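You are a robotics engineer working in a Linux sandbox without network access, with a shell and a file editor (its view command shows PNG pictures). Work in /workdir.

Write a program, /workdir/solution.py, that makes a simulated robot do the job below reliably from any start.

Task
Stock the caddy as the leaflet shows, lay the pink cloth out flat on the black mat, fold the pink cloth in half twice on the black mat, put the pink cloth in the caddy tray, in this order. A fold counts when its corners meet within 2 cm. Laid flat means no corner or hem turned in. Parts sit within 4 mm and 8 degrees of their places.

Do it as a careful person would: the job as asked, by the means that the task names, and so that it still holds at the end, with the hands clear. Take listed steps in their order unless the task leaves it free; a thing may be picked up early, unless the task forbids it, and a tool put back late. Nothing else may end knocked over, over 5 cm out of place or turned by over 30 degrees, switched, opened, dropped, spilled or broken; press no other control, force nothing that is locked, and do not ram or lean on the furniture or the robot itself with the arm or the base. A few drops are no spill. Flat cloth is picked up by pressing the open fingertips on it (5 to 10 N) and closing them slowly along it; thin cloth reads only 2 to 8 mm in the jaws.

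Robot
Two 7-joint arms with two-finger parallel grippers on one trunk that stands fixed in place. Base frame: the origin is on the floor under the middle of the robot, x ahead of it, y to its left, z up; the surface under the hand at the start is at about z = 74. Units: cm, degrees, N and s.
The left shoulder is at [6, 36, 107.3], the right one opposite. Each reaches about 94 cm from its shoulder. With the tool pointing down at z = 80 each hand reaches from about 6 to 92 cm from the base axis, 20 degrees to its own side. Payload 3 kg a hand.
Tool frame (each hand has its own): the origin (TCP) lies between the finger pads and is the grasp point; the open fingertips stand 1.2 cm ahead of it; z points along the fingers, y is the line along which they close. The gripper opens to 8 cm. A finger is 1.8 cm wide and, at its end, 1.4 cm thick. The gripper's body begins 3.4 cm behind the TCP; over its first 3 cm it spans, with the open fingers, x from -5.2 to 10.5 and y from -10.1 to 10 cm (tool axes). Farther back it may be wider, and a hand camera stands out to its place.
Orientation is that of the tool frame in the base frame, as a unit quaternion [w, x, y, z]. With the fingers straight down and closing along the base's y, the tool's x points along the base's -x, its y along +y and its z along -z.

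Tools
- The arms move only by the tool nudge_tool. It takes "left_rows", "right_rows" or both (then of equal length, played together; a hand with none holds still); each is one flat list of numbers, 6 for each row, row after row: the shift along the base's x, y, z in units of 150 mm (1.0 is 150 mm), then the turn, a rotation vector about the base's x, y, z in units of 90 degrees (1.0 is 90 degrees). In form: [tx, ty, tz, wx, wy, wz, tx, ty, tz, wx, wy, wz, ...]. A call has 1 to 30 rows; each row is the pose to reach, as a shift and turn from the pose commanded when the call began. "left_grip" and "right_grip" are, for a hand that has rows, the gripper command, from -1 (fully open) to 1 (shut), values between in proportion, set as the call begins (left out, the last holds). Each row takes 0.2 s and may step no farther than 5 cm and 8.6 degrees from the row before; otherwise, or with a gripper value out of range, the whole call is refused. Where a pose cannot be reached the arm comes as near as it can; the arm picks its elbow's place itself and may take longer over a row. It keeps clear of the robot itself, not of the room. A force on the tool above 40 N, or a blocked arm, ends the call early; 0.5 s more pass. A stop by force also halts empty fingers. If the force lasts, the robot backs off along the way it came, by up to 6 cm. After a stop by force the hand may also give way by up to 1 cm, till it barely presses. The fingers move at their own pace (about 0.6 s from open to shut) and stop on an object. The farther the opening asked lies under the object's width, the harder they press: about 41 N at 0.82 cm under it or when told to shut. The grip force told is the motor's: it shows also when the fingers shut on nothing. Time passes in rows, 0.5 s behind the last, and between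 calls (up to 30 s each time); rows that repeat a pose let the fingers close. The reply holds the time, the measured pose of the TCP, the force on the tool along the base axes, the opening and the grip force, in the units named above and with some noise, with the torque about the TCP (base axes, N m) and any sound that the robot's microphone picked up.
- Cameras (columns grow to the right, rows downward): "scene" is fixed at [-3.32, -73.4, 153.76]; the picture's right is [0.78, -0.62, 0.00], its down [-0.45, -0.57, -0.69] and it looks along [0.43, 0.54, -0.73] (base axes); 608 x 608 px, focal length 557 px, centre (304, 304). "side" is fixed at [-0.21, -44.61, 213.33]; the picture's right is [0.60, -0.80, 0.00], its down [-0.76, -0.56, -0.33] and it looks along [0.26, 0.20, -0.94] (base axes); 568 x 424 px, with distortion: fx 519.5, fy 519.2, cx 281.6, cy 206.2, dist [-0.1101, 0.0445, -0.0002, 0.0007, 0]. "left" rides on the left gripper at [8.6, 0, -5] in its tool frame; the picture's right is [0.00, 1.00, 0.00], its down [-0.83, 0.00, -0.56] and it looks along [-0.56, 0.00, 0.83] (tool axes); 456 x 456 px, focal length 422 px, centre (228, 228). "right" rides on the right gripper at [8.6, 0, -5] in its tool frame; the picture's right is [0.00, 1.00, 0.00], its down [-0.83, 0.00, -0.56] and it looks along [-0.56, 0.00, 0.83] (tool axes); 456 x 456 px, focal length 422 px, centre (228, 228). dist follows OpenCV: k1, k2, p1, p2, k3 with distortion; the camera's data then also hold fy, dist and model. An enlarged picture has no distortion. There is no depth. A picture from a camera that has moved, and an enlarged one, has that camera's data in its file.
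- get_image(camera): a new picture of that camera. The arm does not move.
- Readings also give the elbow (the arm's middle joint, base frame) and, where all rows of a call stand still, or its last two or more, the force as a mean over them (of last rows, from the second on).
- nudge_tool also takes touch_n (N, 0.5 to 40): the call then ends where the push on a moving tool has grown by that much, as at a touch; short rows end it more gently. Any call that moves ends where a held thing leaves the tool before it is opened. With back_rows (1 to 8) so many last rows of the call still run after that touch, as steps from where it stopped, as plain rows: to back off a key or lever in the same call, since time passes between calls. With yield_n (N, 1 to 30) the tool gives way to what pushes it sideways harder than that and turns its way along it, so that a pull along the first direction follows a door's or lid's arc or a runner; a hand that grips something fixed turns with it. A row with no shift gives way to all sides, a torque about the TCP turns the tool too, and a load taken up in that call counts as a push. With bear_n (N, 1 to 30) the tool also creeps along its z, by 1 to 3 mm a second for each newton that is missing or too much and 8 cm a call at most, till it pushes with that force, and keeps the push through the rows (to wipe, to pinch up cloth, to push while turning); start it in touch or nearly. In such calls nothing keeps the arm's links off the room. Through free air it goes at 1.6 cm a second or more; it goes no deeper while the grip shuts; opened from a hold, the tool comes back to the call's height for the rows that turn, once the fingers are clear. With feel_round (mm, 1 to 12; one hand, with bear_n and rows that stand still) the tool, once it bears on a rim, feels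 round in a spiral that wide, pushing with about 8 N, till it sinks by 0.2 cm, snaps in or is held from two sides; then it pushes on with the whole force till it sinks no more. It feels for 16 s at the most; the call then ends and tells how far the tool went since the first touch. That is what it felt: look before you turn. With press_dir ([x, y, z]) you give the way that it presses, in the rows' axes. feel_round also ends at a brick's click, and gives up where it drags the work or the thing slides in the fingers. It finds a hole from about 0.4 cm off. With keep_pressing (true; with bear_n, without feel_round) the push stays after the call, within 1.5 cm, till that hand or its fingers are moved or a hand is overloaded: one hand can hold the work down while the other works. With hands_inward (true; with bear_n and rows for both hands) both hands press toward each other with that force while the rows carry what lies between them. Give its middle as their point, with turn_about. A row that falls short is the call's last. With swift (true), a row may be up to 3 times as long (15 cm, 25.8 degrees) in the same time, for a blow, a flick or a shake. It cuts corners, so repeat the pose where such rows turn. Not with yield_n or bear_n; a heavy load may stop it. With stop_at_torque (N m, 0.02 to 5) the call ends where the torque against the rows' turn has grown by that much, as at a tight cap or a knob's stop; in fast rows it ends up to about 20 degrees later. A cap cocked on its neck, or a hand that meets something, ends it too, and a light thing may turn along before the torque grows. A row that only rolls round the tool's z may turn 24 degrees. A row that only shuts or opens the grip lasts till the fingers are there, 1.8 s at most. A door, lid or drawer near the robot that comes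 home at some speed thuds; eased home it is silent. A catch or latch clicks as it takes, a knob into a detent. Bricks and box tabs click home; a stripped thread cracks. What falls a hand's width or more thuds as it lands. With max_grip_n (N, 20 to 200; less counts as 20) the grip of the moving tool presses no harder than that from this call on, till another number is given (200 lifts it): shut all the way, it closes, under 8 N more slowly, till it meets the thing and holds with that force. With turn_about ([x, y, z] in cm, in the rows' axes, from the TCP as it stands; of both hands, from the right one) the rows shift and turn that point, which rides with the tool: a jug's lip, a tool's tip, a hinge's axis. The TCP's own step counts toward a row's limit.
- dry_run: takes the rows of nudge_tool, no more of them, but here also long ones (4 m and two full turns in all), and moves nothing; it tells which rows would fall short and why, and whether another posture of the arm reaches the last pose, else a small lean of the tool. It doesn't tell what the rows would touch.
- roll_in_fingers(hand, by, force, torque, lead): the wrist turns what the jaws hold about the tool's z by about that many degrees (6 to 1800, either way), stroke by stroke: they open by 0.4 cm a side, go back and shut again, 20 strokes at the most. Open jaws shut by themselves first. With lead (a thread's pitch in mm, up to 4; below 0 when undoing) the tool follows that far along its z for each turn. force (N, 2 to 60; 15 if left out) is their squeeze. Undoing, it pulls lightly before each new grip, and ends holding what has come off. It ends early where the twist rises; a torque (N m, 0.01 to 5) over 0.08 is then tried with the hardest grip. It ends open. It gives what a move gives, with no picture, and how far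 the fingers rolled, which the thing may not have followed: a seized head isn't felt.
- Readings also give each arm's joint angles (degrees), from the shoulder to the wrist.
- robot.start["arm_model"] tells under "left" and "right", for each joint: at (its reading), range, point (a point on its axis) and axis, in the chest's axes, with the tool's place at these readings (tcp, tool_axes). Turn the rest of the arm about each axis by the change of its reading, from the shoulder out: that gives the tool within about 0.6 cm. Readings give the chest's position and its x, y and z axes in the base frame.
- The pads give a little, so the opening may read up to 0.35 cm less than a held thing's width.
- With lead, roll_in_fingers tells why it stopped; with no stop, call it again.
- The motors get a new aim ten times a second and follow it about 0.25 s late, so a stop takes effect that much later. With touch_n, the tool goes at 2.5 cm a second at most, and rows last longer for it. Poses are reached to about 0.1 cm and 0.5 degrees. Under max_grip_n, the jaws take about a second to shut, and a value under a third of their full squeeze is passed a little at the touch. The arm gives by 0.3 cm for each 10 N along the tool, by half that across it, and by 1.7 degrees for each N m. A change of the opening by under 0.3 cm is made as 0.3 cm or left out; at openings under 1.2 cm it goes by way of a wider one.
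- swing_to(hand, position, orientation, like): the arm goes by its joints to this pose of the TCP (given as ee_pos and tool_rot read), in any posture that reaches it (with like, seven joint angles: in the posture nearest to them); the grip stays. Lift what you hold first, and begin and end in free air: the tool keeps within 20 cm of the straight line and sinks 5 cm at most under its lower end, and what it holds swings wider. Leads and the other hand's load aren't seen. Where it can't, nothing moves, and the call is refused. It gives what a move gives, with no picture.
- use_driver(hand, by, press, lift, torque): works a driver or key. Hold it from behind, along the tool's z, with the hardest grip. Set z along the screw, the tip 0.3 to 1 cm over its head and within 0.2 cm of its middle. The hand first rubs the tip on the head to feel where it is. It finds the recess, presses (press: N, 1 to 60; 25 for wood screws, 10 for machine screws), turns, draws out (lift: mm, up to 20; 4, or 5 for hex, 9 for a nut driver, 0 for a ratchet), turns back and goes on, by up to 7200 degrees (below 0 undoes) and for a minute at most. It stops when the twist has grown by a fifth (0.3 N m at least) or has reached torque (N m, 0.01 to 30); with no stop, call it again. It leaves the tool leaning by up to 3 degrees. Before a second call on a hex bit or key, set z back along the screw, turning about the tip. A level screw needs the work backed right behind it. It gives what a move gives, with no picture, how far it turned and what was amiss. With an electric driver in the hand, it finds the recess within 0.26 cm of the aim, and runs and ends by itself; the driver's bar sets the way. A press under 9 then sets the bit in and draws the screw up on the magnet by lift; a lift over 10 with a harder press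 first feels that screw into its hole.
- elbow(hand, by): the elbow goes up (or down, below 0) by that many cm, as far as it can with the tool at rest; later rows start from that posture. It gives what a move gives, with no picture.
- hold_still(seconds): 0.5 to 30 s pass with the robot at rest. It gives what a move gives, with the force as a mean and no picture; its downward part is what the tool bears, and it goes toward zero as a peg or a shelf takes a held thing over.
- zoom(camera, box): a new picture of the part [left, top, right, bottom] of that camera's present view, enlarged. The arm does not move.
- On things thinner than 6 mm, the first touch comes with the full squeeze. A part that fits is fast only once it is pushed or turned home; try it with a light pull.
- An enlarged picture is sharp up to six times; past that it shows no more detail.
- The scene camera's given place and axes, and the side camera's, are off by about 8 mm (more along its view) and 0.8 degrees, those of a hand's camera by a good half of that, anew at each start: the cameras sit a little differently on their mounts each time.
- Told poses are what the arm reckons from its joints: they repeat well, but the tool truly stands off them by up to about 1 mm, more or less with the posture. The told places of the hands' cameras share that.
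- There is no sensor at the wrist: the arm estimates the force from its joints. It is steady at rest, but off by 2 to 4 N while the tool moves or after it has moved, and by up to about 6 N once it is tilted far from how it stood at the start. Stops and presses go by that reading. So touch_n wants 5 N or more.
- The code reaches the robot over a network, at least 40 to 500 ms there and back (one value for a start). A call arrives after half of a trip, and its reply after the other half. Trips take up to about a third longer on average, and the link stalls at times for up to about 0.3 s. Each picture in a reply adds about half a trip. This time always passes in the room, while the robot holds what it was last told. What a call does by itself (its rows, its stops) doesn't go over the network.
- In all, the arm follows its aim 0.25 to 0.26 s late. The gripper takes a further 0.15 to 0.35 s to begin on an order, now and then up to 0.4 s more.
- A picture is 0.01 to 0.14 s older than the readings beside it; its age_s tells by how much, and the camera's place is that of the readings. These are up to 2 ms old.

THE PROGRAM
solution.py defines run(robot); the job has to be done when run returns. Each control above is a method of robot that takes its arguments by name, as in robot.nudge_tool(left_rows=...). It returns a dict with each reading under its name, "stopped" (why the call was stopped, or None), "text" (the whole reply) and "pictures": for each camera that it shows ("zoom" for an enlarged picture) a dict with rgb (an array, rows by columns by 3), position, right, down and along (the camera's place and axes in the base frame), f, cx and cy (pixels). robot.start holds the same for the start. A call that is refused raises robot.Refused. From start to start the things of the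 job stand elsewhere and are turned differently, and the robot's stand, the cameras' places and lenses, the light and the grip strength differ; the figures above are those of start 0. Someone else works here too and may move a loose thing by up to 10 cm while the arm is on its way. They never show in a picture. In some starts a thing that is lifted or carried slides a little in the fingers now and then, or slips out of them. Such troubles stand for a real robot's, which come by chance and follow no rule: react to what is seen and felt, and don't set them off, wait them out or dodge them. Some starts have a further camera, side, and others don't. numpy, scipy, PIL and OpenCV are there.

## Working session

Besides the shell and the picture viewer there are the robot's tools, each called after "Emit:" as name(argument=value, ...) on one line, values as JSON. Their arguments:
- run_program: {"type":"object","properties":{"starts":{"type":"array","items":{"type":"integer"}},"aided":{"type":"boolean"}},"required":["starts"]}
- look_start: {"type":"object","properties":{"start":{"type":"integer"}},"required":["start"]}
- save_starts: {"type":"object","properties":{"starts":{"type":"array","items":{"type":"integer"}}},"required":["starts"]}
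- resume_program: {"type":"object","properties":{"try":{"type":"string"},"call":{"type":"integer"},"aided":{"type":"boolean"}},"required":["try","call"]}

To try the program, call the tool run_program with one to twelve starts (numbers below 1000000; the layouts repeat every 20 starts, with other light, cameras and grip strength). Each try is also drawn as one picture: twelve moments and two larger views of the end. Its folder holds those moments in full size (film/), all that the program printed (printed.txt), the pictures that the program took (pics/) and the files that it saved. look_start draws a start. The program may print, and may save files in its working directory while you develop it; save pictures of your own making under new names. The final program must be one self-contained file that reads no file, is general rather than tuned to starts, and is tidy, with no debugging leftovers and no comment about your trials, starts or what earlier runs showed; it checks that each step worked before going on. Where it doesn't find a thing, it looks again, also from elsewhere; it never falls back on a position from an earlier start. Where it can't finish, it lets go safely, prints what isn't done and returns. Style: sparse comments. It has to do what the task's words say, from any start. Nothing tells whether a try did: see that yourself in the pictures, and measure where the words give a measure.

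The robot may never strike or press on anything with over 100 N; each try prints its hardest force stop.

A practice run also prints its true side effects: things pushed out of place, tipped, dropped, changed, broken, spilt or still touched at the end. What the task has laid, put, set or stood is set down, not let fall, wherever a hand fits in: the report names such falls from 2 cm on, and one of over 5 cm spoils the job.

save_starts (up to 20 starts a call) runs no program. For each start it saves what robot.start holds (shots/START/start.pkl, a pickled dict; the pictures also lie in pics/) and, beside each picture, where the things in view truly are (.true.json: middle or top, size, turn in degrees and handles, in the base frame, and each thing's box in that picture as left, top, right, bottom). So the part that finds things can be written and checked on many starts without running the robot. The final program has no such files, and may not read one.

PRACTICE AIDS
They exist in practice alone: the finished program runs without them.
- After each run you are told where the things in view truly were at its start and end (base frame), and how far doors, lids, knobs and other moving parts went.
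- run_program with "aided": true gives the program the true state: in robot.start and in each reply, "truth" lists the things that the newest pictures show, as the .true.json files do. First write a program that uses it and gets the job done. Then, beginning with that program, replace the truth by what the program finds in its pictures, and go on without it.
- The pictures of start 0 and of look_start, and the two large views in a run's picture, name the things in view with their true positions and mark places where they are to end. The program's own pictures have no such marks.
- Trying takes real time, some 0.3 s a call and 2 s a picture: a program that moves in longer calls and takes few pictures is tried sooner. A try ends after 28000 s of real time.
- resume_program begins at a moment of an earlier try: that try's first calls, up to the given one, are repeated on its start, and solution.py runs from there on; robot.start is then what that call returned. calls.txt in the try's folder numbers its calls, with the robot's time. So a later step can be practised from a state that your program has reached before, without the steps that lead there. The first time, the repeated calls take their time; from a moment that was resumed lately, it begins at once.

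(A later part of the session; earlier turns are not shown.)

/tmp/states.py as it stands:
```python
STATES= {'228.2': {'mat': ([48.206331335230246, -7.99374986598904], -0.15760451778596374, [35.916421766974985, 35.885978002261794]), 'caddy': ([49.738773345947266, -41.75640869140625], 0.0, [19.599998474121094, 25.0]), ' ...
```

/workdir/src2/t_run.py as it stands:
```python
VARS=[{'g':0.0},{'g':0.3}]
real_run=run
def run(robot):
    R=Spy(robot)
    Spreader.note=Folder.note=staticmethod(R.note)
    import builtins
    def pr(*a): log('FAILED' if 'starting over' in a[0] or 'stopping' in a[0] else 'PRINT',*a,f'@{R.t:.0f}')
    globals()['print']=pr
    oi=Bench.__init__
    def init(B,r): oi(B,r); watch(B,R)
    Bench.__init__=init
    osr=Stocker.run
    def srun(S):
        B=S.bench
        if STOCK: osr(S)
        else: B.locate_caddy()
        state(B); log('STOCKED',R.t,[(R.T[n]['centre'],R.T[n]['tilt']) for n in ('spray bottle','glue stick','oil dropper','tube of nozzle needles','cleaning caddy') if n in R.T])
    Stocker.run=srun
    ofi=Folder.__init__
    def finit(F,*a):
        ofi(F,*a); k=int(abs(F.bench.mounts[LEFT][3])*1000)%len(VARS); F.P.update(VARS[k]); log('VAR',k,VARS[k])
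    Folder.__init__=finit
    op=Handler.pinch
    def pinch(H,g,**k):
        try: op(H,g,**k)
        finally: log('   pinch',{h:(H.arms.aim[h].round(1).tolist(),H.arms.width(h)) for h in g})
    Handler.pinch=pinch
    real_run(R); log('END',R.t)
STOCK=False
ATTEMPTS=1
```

```bash
cd /workdir && ls && wc -l src2/* && cat mk2.sh && cat src2/h_fold.py
```

```text
last.sh
lg.sh
mk.sh
mk2.sh
mont.py
pics
runs
shots
solution.py
src
src2
start0
v
x.sh
xs.sh
  198 src2/a_base.py
  266 src2/b_vision.py
  113 src2/c_bench.py
  128 src2/d_stock.py
  110 src2/e_shape.py
  190 src2/f_hands.py
  157 src2/g_spread.py
  171 src2/h_fold.py
   43 src2/i_run.py
   22 src2/t_air.py
   17 src2/t_chat.py
   41 src2/t_data.py
   71 src2/t_dev.py
    7 src2/t_pile.py
   30 src2/t_run.py
   16 src2/t_stock.py
   10 src2/t_x.py
   29 src2/t_x_fin.py
   39 src2/t_x_fold.py
   10 src2/t_x_stow.py
 1668 total
#!/bin/bash
# mk2.sh testfile [try:call ...]
cd /workdir; T=${1:-src2/t_run.py}; shift
python3 - "$@" > /tmp/states.py <<'PY'
import sys
S={}
for a in sys.argv[1:]:
    r,c=a.split(':'); t=[l.split()[1] for l in open(f'/workdir/runs/{r}/calls.txt') if l.split()[0]==c][0]
    S[t]=eval([l for l in open(f'/workdir/runs/{r}/log.txt') if l.startswith('STATE')][0][6:])
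print('STATES=',repr(S))
PY
cat src2/[a-s]_*.py /tmp/states.py src2/t_dev.py $T > solution.py; python3 -m pyflakes solution.py 2>/dev/null | grep -v "imported but" ; python3 -c "import ast;ast.parse(open('/workdir/solution.py').read())"


# ---------------------------------------------------------------- folding and stowing

# While a hanging fold is drawn out: the hands' distance from where they start, and their height over the table.
FOLD_WAY = ((0, 20.0), (0, 16.8), (5, 15.0), (10, 11.0), (16, 5.5), (19, 3.8))
FOLD_END = 2.7
# The hand's way into the tray: its distance from where it ends, and its height over the table.
STOW_WAY = ((15.5, 16.0), (13.5, 13.0), (7.5, 10.5), (2.5, 6.5), (0, 3.8))
SCOOP_OPENING = 6.5
# Raising the fin: the right hand's way back, its rise and its pitch; the left hand's way after it and its rise.
FIN_WAY = ((1, 2, 8, 0.5, 0), (2.5, 2.8, 5, 1.4, 0), (3.7, 3.3, 2, 2.2, 0.3), (5.2, 3.9, 0, 3.3, 0.8), (5.2, 3.9, 0, 3.3, 1.4))


class Folder:
    """Folds by pinching both ends of the fold line, lifting till the halves hang together, and drawing them out."""

    def __init__(self, handler, home):
        self.do, self.arms, self.mat, self.home = handler, handler.arms, handler.mat, home
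        self.bench = handler.bench
        self.P = dict(side=4.5, slant=35, o=6.5, end=3.5, g=-0.3, pats=((3.5, 4.5), (3.5, 0)), way=FIN_WAY, rb=-0.5, seed=4.5, lag=0, lo=2.4, hover=0.45, inset=-0.22, ro=5)

    def note(self, *what):
        pass

    def draw_out(self, start, end, thickness=0.0):
        """Lays down what hangs between the hands, the point between them going from start to end."""
        held = {h: self.arms.aim[h] for h in HANDS}
        direction, span = unit(end - start), held[LEFT][:2] - held[RIGHT][:2]
        across = vec(-direction[1], direction[0])
        across *= np.sign(across @ span)
        turn = wrap(bearing(across) - bearing(span))
        way = [(start + run * direction, z) for run, z in FOLD_WAY if run < norm(end - start) - 0.5] + [(end, FOLD_END)]
        paths = {h: [shifted(p, dz=9)] + [pose(xy + SIDE[h] * (across * norm(span) - direction * self.P['lag'] * (thickness > 0)) / 2, TABLE + z + thickness, p[3] + turn, p[4])
                                          for xy, z in way] for h, p in held.items()}
        self.do.carry({h: path[:2] for h, path in paths.items()}, step=2.0)
        self.do.carry({h: path[2:] for h, path in paths.items()}, step=1.5)
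        self.do.release()

    def fold_first(self, shape):
        near_right, far_right, far_left, near_left = shape.frame()
        ends = {-1: (near_left + near_right) / 2, 1: (far_left + far_right) / 2}
        line = unit(ends[1] - ends[-1])
        far = LEFT if shape.centre[1] > 0 else RIGHT
        grips = {}
        for hand, side in ((OTHER[far], -1), (far, 1)):
            spot = ends[side] - side * 1.3 * line
            worst = pose(spot - SIDE[hand] * 8 * self.mat.v, TABLE + 2, bearing(line))
            grips[hand] = touching(spot, 0, bearing(line), 15 if side < 0 else leaned(hand, worst, 16, False)[4])
        self.bench.rest(*HANDS)
        self.do.pinch(grips)
        self.draw_out(self.home + 15 * self.mat.v, self.home - 6.5 * self.mat.v)
        shape = self.do.see(self.home, 42)
        self.note("fold1", shape, shape.frame(), shape.hem_lengths(), shape.shortfalls())
        if not shape.fills(CLOTH, CLOTH / 2, (1.5, 1.0)):
            raise Failed("the corners of the first fold do not meet")
        return shape

    def take_fold(self, fold, yaw):
        """A pinch bears on the upper layer alone, except right at the fold."""
        inset = self.P['inset']
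        for _ in range(5):
            try:
                self.do.pinch({RIGHT: touching(fold + inset * heading(yaw), 0, yaw, 16)}, opening=self.P['ro'], lift=0.1)
            except Failed:
                inset += 0.2
                continue
            if self.arms.width(RIGHT) > 0.29:
                return
            self.arms.move(RIGHT, shifted(self.arms.aim[RIGHT], dz=-0.11))
            self.do.release(opening=5)
            inset -= 0.14
        raise Failed("the fingers did not get hold of the fold")

    def take_both_layers(self, fold, yaw):
        """Held at the fold and drawn back, both layers rise in a fin, which grows between the left fingertips."""
        out = heading(yaw)
        self.take_fold(fold + self.P['rb'] * heading(yaw - 90), yaw)
        held, guide = self.arms.aim[RIGHT], touching(fold + 12.2 * out + self.P['g'] * heading(yaw - 90), TABLE + 3.5, yaw - 180, 14)
        self.bench.travel({LEFT: shifted(guide, *10 * out)}, opening=self.P['seed'])
        self.bench.travel({LEFT: guide}, height=guide[2])
        self.do.press([LEFT], 0.11)
        guide[2] = self.arms.aim[LEFT][2] + 0.11 + self.P['hover']
        self.arms.set_opening([LEFT], self.P['lo'], rows=2)
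        self.arms.move(LEFT, guide)
        self.note("beak", self.bench.view(LEFT))
        self.do.carry({RIGHT: [pose(held[:2] - back * out, held[2] + rise, yaw, pitch) for back, rise, pitch, _, _ in self.P['way']],
                       LEFT: [shifted(guide, *-ahead * out, rise) for _, _, _, ahead, rise in self.P['way']]}, step=0.6)
        self.note("inside", self.bench.view(LEFT))
        self.do.shut([LEFT])
        self.do.holding.add(LEFT)
        self.note("shut", self.bench.view(LEFT), self.arms.width(LEFT), self.arms.width(RIGHT))
        if self.arms.width(LEFT) < 0.33:
            raise Failed("the fingers did not get hold of both layers")
        left, right = self.arms.aim[LEFT], self.arms.aim[RIGHT]
        self.do.carry({LEFT: [pose(right[:2] + norm((left - right)[:3]) * out, right[2] + 1, yaw - 180, 14)],
                       RIGHT: [pose(right, right[2] + 1, yaw, 12)]}, step=1.0)

    def fold_second(self, shape):
        near_right, far_right, far_left, near_left = frame = shape.frame()
        yaw = bearing(far_right - near_right + far_left - near_left) + 90
        self.bench.rest(*HANDS)
        self.take_both_layers(shape.hem_at(frame.mean(0) - 7.5 * heading(yaw), -heading(yaw)), yaw)
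        x, y = self.mat.centre
        side = np.clip(9 - y, -1, 1.8)
        end = self.mat.point(min(9, 74 - x), side)
        self.draw_out(self.mat.point(max(-15, 39 - x), side), end, 0.2)
        shape = self.do.see(end - 6.5 * self.mat.u, 30)
        self.note("fold2", shape, shape.frame(), shape.hem_lengths(), shape.shortfalls())
        if not shape.fills(CLOTH / 2, CLOTH / 2, (1.6, 1.6)):
            raise Failed("the corners of the second fold do not meet")
        return shape

    def scoop(self, hem, yaw):
        """Takes all four hems: one finger pushes them along the mat against the other, which stands on the cloth."""
        def low_tip(opening, roll):
            return heading(roll) @ (FINGERTIP, opening / 2 + 1.4)

        inward, wide = heading(yaw + 90), self.P['o']
        start = leaned(RIGHT, pose(hem + (wide / 2 - 0.5) * inward, TABLE + 1.5, yaw, 0, 4), 10, False)
        self.bench.travel({RIGHT: at_height(start, TABLE + 4)}, opening=wide)
        self.do.press([RIGHT], 0.12)
        start = self.arms.aim[RIGHT]
        for opening in np.arange(wide - 0.7, 0.7, -0.7):
            roll = min(4 * (wide + 1.4) / (opening + 1.4), 8)
            z = start[2] + low_tip(opening, roll) - low_tip(wide, 4)
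            self.arms.move(RIGHT, pose(start[:2] + (wide - opening) / 2 * inward, z, *start[3:5], roll), opening=opening)
        self.do.shut([RIGHT])
        self.do.holding.add(RIGHT)
        held = self.arms.aim[RIGHT]
        self.note("scooped", self.arms.width(RIGHT))
        self.do.carry({RIGHT: [shifted(held, *run * inward, rise) for run, rise in ((2, 5), (7, 11), (11, 17), (11, 26))]}, step=1.8)

    def hangs_folded(self):
        """Had a layer been missed, the cloth would have come open and still reach the mat."""
        under = self.arms.aim[RIGHT][:2]
        self.bench.travel({LEFT: pose(under + 26 * self.mat.v, TABLE + 20, self.mat.yaw - 90, 20)}, opening=8)
        view = self.bench.view(LEFT)
        pink = view.sample(pink_mask(view), Plan(under, 6, 0.2).xy, CLOTH_LEVEL).mean()
        self.note("hang", view, pink)
        self.bench.rest(LEFT)
        return pink < 0.03

    def pat(self, above):
        """Presses down the pleat that the fingers have left."""
        self.bench.travel({RIGHT: above}, height=above[2] + 2, opening=0)
        self.do.press([RIGHT], 0.11)
        self.arms.wait(0.5)
        self.arms.move(RIGHT, above)

    def stow(self, shape):
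        self.bench.locate_caddy()
        tray, box = self.bench.tray(), Box.around(shape.outline)
        self.scoop(shape.hem_at(box.point(-self.P['side'], box.size[1] / 2), box.v), box.yaw + 180)
        if not self.hangs_folded():
            raise Failed("the cloth came open as it was lifted")
        end = tray.point(self.P['end'], self.P['side'] - 0.5)
        way = [pose(end + run * heading(tray.yaw + 180 + self.P['slant']), TABLE + z, tray.yaw + 90) for run, z in STOW_WAY]
        self.do.carry({RIGHT: [at_height(self.arms.aim[RIGHT], TABLE + 33), at_height(way[0], TABLE + 33), way[0]]}, step=2.0)
        self.do.carry({RIGHT: way}, step=1.5)
        self.do.release(opening=3)
        self.do.last_seen = tray.centre
        self.note("laid", self.bench.look(RIGHT, tray.centre, TABLE, 32))
        for spot in self.P['pats']:
            self.pat(pose(tray.point(*spot), TABLE + 6, tray.yaw + 90))
        shape = Shape(self.bench.look(RIGHT, tray.centre, TABLE, 32), TABLE + 1.2)
        if shape.area < 15:
            raise Failed("the cloth is not in the tray")
        self.note("tray", shape, shape.frame(), shape.hem_lengths(), tray.local(shape.frame()))
        if not 0.2 < shape.area / CLOTH ** 2 < 0.27 or np.abs(tray.local(shape.outline)).max() > tray.size[0] / 2 + 0.6:
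            raise Failed("the cloth does not lie folded in the tray")
```

```bash
cd /workdir && cat src2/i_run.py src2/t_dev.py src2/t_run.py src2/t_x.py && cat src2/a_base.py
```

```text
# ---------------------------------------------------------------- the job

ATTEMPTS = 5


def put_cloth_away(handler, done):
    """Lays the cloth flat, folds and stows it; a fold that misses is opened out and made anew."""
    spreader = Spreader(handler)
    folder = Folder(handler, spreader.home)
    for attempts_left in range(ATTEMPTS - 1, -1, -1):
        del done[1:]
        shape = spreader.run()
        done.append("flat")
        try:
            shape = folder.fold_second(folder.fold_first(shape))
            done.append("folded")
            folder.stow(shape)
            done.append("stowed")
            return
        except Failed as trouble:
            if not attempts_left:
                raise
            print(f"cloth: {trouble}; starting over")
            handler.put_down()


def run(robot):
    steps = ("stock the caddy", "lay the cloth flat on the mat", "fold the cloth twice", "put the cloth in the tray")
    bench, handler, done = Bench(robot), None, []
    try:
        bench.survey()
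        handler = Handler(bench)
        Stocker(bench).run()
        done.append("stocked")
        put_cloth_away(handler, done)
    except (Failed, robot.Refused) as trouble:
        print(f"stopping: {trouble}")
        if handler:
            handler.put_down()
    bench.rest(*HANDS)
    print("not done: " + "; ".join(steps[len(done):]) if len(done) < len(steps) else "the job is done")

import pickle, time, os, traceback
np.set_printoptions(precision=1,suppress=True,linewidth=200)
LOG=open('log.txt','w')
def log(*a):
    LOG.write(' '.join(str(round(float(x),2)) if isinstance(x,(float,np.floating)) else str(x).replace('\n','') for x in a)+'\n'); LOG.flush()
class Spy:
    def __init__(s,r):
        s.r=r; s.start=r.start; s.Refused=r.Refused; s.T={t['name']:t for t in r.start.get('truth',[])}; s.t=r.start.get('time',0); s.n=0; s.k=0; s.j={}
        if 'left_ee_pos' not in s.start: s.start=r.hold_still(seconds=0.5); s.n+=1
    def __getattr__(s,n):
        f=getattr(s.r,n)
        def g(**k):
            o=f(**k); s.n+=1
            for t in o.get('truth',[]): s.T[t['name']]=t
            s.t=o.get('time',s.t)
            if o.get('stopped') and ('touch_n' not in k or '40 N' in o['stopped'] or 'left the' in o['stopped']): log('   !',s.t,o['stopped'][:75],[f.name for f in traceback.extract_stack()[-7:-3]],[(o[h+'_ee_pos'],o[h+'_width']) for h in HANDS if h in o['stopped'][:40]])
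            if n in('swing_to','elbow'): log('   ~',s.t,n,k['hand'],np.round(s.j.get(k['hand']+'_joint angles',0)).tolist(),np.round(o[k['hand']+'_joint angles']).tolist())
            if 'left_elbow' in o: s.j=o
            if 'feel_round' in k: log('   feel',o['text'].split('time:')[0][:200],o['right_ee_pos'])
            return o
        return g
    def cloth(s):
        c=s.T.get('pink cloth')
        if not c: return None
        q=np.array(c['own_corners']); d=np.linalg.norm(q[:,None]-q,axis=2)
        return (q.round(1).tolist(),c['lies_open'],c['top_z'],np.sort(d[np.triu_indices(4,1)])[[1,5]].round(1).tolist())
    def note(s,tag,*w):
        rest=[]
        for x in w:
            if isinstance(x,(Shape,View)):
                v=x.view if isinstance(x,Shape) else x
                im=v.rgb.clip(0,255).astype(np.uint8)[...,::-1].copy()
                for y in w:
                    if isinstance(y,np.ndarray) and y.shape[-1]==2:
                        for p in v.project(y.reshape(-1,2),74.4): cv2.circle(im,tuple(int(t) for t in p),3,(0,255,255),1)
                c=s.T.get('pink cloth')
                if c:
                    for i,q in enumerate(c['own_corners']):
                        p=v.project(vec(*q[:2]),q[2]); cv2.drawMarker(im,tuple(int(t) for t in np.clip(p,-999,999)),(255,255,0),cv2.MARKER_CROSS,6)
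                cv2.imwrite(f'n{s.k:02d}_{tag}.png',im); pickle.dump((v.__dict__|{'smooth':None,'hsv':None,'rgb':v.rgb.astype(np.uint8)},c),open(f'n{s.k:02d}_{tag}.pkl','wb')); s.k+=1
                if isinstance(x,Shape): rest.append(f'area {x.area/900:.3f}')
            else: rest.append(x)
        log(f'[{s.n}] {s.t:.0f}',tag,*rest,'|',s.cloth())
def state(B):
    log('STATE',repr(dict(mat=(B.mat.centre.tolist(),float(B.mat.yaw),B.mat.size.tolist()),caddy=(B.caddy.centre.tolist(),float(B.caddy.yaw),B.caddy.size.tolist()),mounts={h:m.tolist() for h,m in B.mounts.items()})))
def watch(B,R):
    of=B.arms.follow
    def follow(paths,**k):
        r=of(paths,**k)
        for h in paths:
            j=np.array(B.arms.reading[h+'_joint angles']); lo=np.array([-164,-99,-164,6,-164,-33,-209]); hi=np.array([164,99,164,174,164,179,119])
            if (np.minimum(j-lo,hi-j)<4).any() and R.t>getattr(B,'warned',0)+15: B.warned=R.t; log('   ! limit',R.t,h,j.round(0).tolist(),B.arms.aim[h].round(0).tolist())
        if r=='out of reach': log('   ! reach',R.t,{h:(p[-1].round(0).tolist(),B.arms.aim[h].round(0).tolist(),round(stretch_of(h,p[-1])),B.arms.reading[h+'_joint angles']) for h,p in paths.items()})
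        return r
    B.arms.follow=follow
def setup(robot,stock=True):
    R=Spy(robot); B=Bench(R); watch(B,R)
    st=STATES.get(f"{robot.start.get('time',0):.1f}")
    if st: B.mat=Box(*st['mat']); B.caddy=Box(*st['caddy']); B.mounts={h:np.array(m) for h,m in st['mounts'].items()}
    else:
        B.survey()
        if stock and R.start.get('time',0)<5: Stocker(B).run()
        else: B.locate_caddy()
    state(B)
    H=Handler(B); op=H.pinch
    def pinch(g,**k):
        try: op(g,**k)
        finally: log('   pinch',{h:(B.arms.aim[h].round(1).tolist(),B.arms.width(h)) for h in g})
    H.pinch=pinch
    return R,B,H
VARS=[{'g':0.0},{'g':0.3}]
real_run=run
def run(robot):
    R=Spy(robot)
    Spreader.note=Folder.note=staticmethod(R.note)
    import builtins
    def pr(*a): log('FAILED' if 'starting over' in a[0] or 'stopping' in a[0] else 'PRINT',*a,f'@{R.t:.0f}')
    globals()['print']=pr
    oi=Bench.__init__
    def init(B,r): oi(B,r); watch(B,R)
    Bench.__init__=init
    osr=Stocker.run
    def srun(S):
        B=S.bench
        if STOCK: osr(S)
        else: B.locate_caddy()
        state(B); log('STOCKED',R.t,[(R.T[n]['centre'],R.T[n]['tilt']) for n in ('spray bottle','glue stick','oil dropper','tube of nozzle needles','cleaning caddy') if n in R.T])
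    Stocker.run=srun
    ofi=Folder.__init__
    def finit(F,*a):
        ofi(F,*a); k=int(abs(F.bench.mounts[LEFT][3])*1000)%len(VARS); F.P.update(VARS[k]); log('VAR',k,VARS[k])
    Folder.__init__=finit
    op=Handler.pinch
    def pinch(H,g,**k):
        try: op(H,g,**k)
        finally: log('   pinch',{h:(H.arms.aim[h].round(1).tolist(),H.arms.width(h)) for h in g})
    Handler.pinch=pinch
    real_run(R); log('END',R.t)
STOCK=False
ATTEMPTS=1
def run(robot):
    try:
        R,B,H=setup(robot,False); A=B.arms
        S=Spreader(H); F=Folder(H,S.home); F.note=R.note; F.P.update(P)
        q=np.array(R.T['pink cloth']['own_corners']) if 'pink cloth' in R.T else None
        sh=H.see(S.home,42); R.note('fold1',sh,sh.frame(),sh.hem_lengths())
        sh=F.fold_second(sh)
        if P.get('stow'): F.stow(sh)
    except Failed as e: print('FAILED',e); log('FAILED',e)
P={}
"""Stocks the caddy, lays the pink cloth flat, folds it twice and puts it in the tray. Units: cm, degrees, N."""
from collections import namedtuple

import cv2
import numpy as np
from scipy import ndimage, optimize
from scipy.spatial.transform import Rotation

LEFT, RIGHT = "left", "right"
HANDS = (LEFT, RIGHT)
SIDE = {LEFT: 1, RIGHT: -1}
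OTHER = {LEFT: RIGHT, RIGHT: LEFT}
SHOULDER = {LEFT: np.array([6.0, 36.0, 107.3]), RIGHT: np.array([6.0, -36.0, 107.3])}
TOOL_DOWN = Rotation.from_quat([0, 1, 0, 0])
CAMERA_IN_TOOL = np.array([8.6, 0.0, -5.0])
CAMERA_TILT = 34.2
FINGERTIP = 1.2


class Failed(Exception):
    """A step did not work."""


def vec(*values):
    return np.array(values, float)


def norm(v):
    return float(np.linalg.norm(v))


def unit(v):
    return np.asarray(v, float) / max(norm(v), 1e-9)


def heading(degrees):
    return vec(np.cos(np.radians(degrees)), np.sin(np.radians(degrees)))


def bearing(v):
    return float(np.degrees(np.arctan2(v[1], v[0])))


def wrap(angle, period=360.0):
    return (angle + period / 2) % period - period / 2


def cross(a, b):
    return a[..., 0] * b[..., 1] - a[..., 1] * b[..., 0]


def pose(xy, z, yaw=0.0, pitch=0.0, roll=0.0):
    """Fingers down at yaw, pitch, roll 0; pitch tips them toward the heading, away from the hand camera."""
    return vec(xy[0], xy[1], z, yaw, pitch, roll)


def attitude(p):
    return Rotation.from_euler("ZYX", [p[3], -p[4], p[5]], degrees=True) * TOOL_DOWN


def stretch_of(hand, p):
    """How far the wrist is from the shoulder in this pose."""
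    fingers = attitude(p).apply([0, 0, 1])
    flange = p[:3] - 20.7 * fingers - SHOULDER[hand]
    axial = flange @ fingers
    return float(np.hypot(axial, norm(flange - axial * fingers) - 8.8))


def leaned(hand, p, most=30, sideways=True):
    """The pose, with the fingers tipped away from the shoulder or toward it as far as the arm's reach asks for."""
    outward = heading(bearing(p[:2] - SHOULDER[hand][:2]) - p[3]) * (1 if stretch_of(hand, p) > 45 else -1)
    outward = outward if sideways else vec(np.sign(outward[0]), 0)
    for lean in range(0, most + 1, 2):
        tipped = p + vec(0, 0, 0, 0, *outward * lean)
        if 25 < stretch_of(hand, tipped) < 69.5:
            break
    return tipped


def look_pose(hand, xy, z, distance, yaw=0.0, above=(0, 8)):
    """A pose whose camera looks at (xy, z) from this distance, as steeply as the arm's reach allows.

    above: how many degrees over the picture's middle the spot may show, at least and at most."""
    outward = bearing(xy - SHOULDER[hand][:2])
    for tilt in range(above[0], 56, 4):
        back = max(0, tilt - above[1])
        for turn in (yaw,) if back < 10 else (yaw, outward):
            p = pose(xy - heading(turn) * distance * heading(back)[1], z + distance * heading(back)[0], turn, tilt - CAMERA_TILT)
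            p[:3] -= attitude(p).apply(CAMERA_IN_TOOL)
            if stretch_of(hand, p) < 68.5:
                return p
    return p


def shifted(p, dx=0.0, dy=0.0, dz=0.0):
    return p + vec(dx, dy, dz, 0, 0, 0)


def at_height(p, z):
    return shifted(p, dz=z - p[2])


class Arms:
    """Moves the hands along straight paths through absolute poses."""

    def __init__(self, robot):
        self.robot = robot
        self.reading = robot.start
        self.aim = {h: self.measured(h, 0.0) for h in HANDS}

    def measured(self, hand, near_yaw=None):
        w, x, y, z = self.reading[hand + "_tool_rot"]
        yaw, pitch, roll = (Rotation.from_quat([x, y, z, w]) * TOOL_DOWN.inv()).as_euler("ZYX", degrees=True)
        near_yaw = self.aim[hand][3] if near_yaw is None else near_yaw
        return vec(*self.reading[hand + "_ee_pos"], near_yaw + wrap(yaw - near_yaw), -pitch, roll)

    def width(self, hand):
        return self.reading[hand + "_width"]

    def force(self, hand):
        return vec(*self.reading[hand + "_contact_force"])

    def _samples(self, paths, step, turn):
        rows = {h: [] for h in paths}
        last = {h: self.aim[h] for h in paths}
        for goals in zip(*paths.values()):
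            goals = dict(zip(paths, goals))
            n = max(max(norm((goals[h] - last[h])[:3]) / step, norm((goals[h] - last[h])[3:]) / turn) for h in paths)
            n = max(1, int(np.ceil(n - 1e-6)))
            for h in paths:
                rows[h] += [last[h] + (goals[h] - last[h]) * k / n for k in range(1, n + 1)]
            last = goals
        return rows

    def _rows(self, hand, poses):
        start = self.aim[hand]
        turns = [(attitude(p) * attitude(start).inv()).as_rotvec(degrees=True) for p in poses]
        return [float(v) for p, w in zip(poses, turns) for v in (*(p - start)[:3] / 15, *w / 90)]

    def follow(self, paths, step=4.5, turn=7.5, opening=None, **options):
        """Plays one list of poses per hand together. Returns why it stopped, or None."""
        rows = self._samples(paths, step, turn)
        total, done = len(next(iter(rows.values()))), 0
        while done < total:
            count = min(30, total - done, int(165 / turn))
            call = dict(options)
            for h in paths:
                call[h + "_rows"] = self._rows(h, rows[h][done:done + count])
                if opening is not None:
                    call[h + "_grip"] = float(np.clip(1 - opening / 4, -1, 1))
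            self.reading = self.robot.nudge_tool(**call)
            done += count
            stopped = self.reading["stopped"]
            for h in paths:
                self.aim[h] = rows[h][done - 1]
                now = self.measured(h)
                off = max(norm((now - self.aim[h])[:3]), norm((now - self.aim[h])[3:]) / 5)
                if stopped or off > 0.4 or "bear_n" in options:
                    self.aim[h] = now
                if off > 1.5 and not stopped and "bear_n" not in options:
                    stopped = "out of reach"
            if stopped:
                return stopped
        return None

    def move(self, hand, *poses, **options):
        return self.follow({hand: poses}, **options)

    def swing(self, hand, p, joints):
        x, y, z, w = attitude(p).as_quat()
        try:
            self.reading = self.robot.swing_to(hand=hand, position=p[:3].tolist(), orientation=[w, x, y, z],
                                               like=joints.tolist())
            self.aim[hand] = self.measured(hand, p[3])
        except self.robot.Refused as refusal:
            print(f"the {hand} arm keeps its posture: {refusal}")

    def raise_elbow(self, hand):
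        try:
            self.reading = self.robot.elbow(hand=hand, by=20)
        except self.robot.Refused as refusal:
            print(f"the {hand} elbow stays where it is: {refusal}")

    def set_opening(self, hands, opening, rows=1, **options):
        return self.follow({h: [self.aim[h]] * rows for h in hands}, opening=opening, **options)

    def wait(self, seconds):
        self.reading = self.robot.hold_still(seconds=seconds)

    def picture(self, camera):
        return self.robot.get_image(camera=camera)["pictures"][camera]

    def settle(self, hand):
        """Takes out what the hand stands off its aim, in free air."""
        goal = self.aim[hand]
        if norm((self.measured(hand) - goal)[:2]) > 0.06:
            self.aim[hand] = self.measured(hand)
            self.move(hand, shifted(goal, dz=0.4), goal)
```

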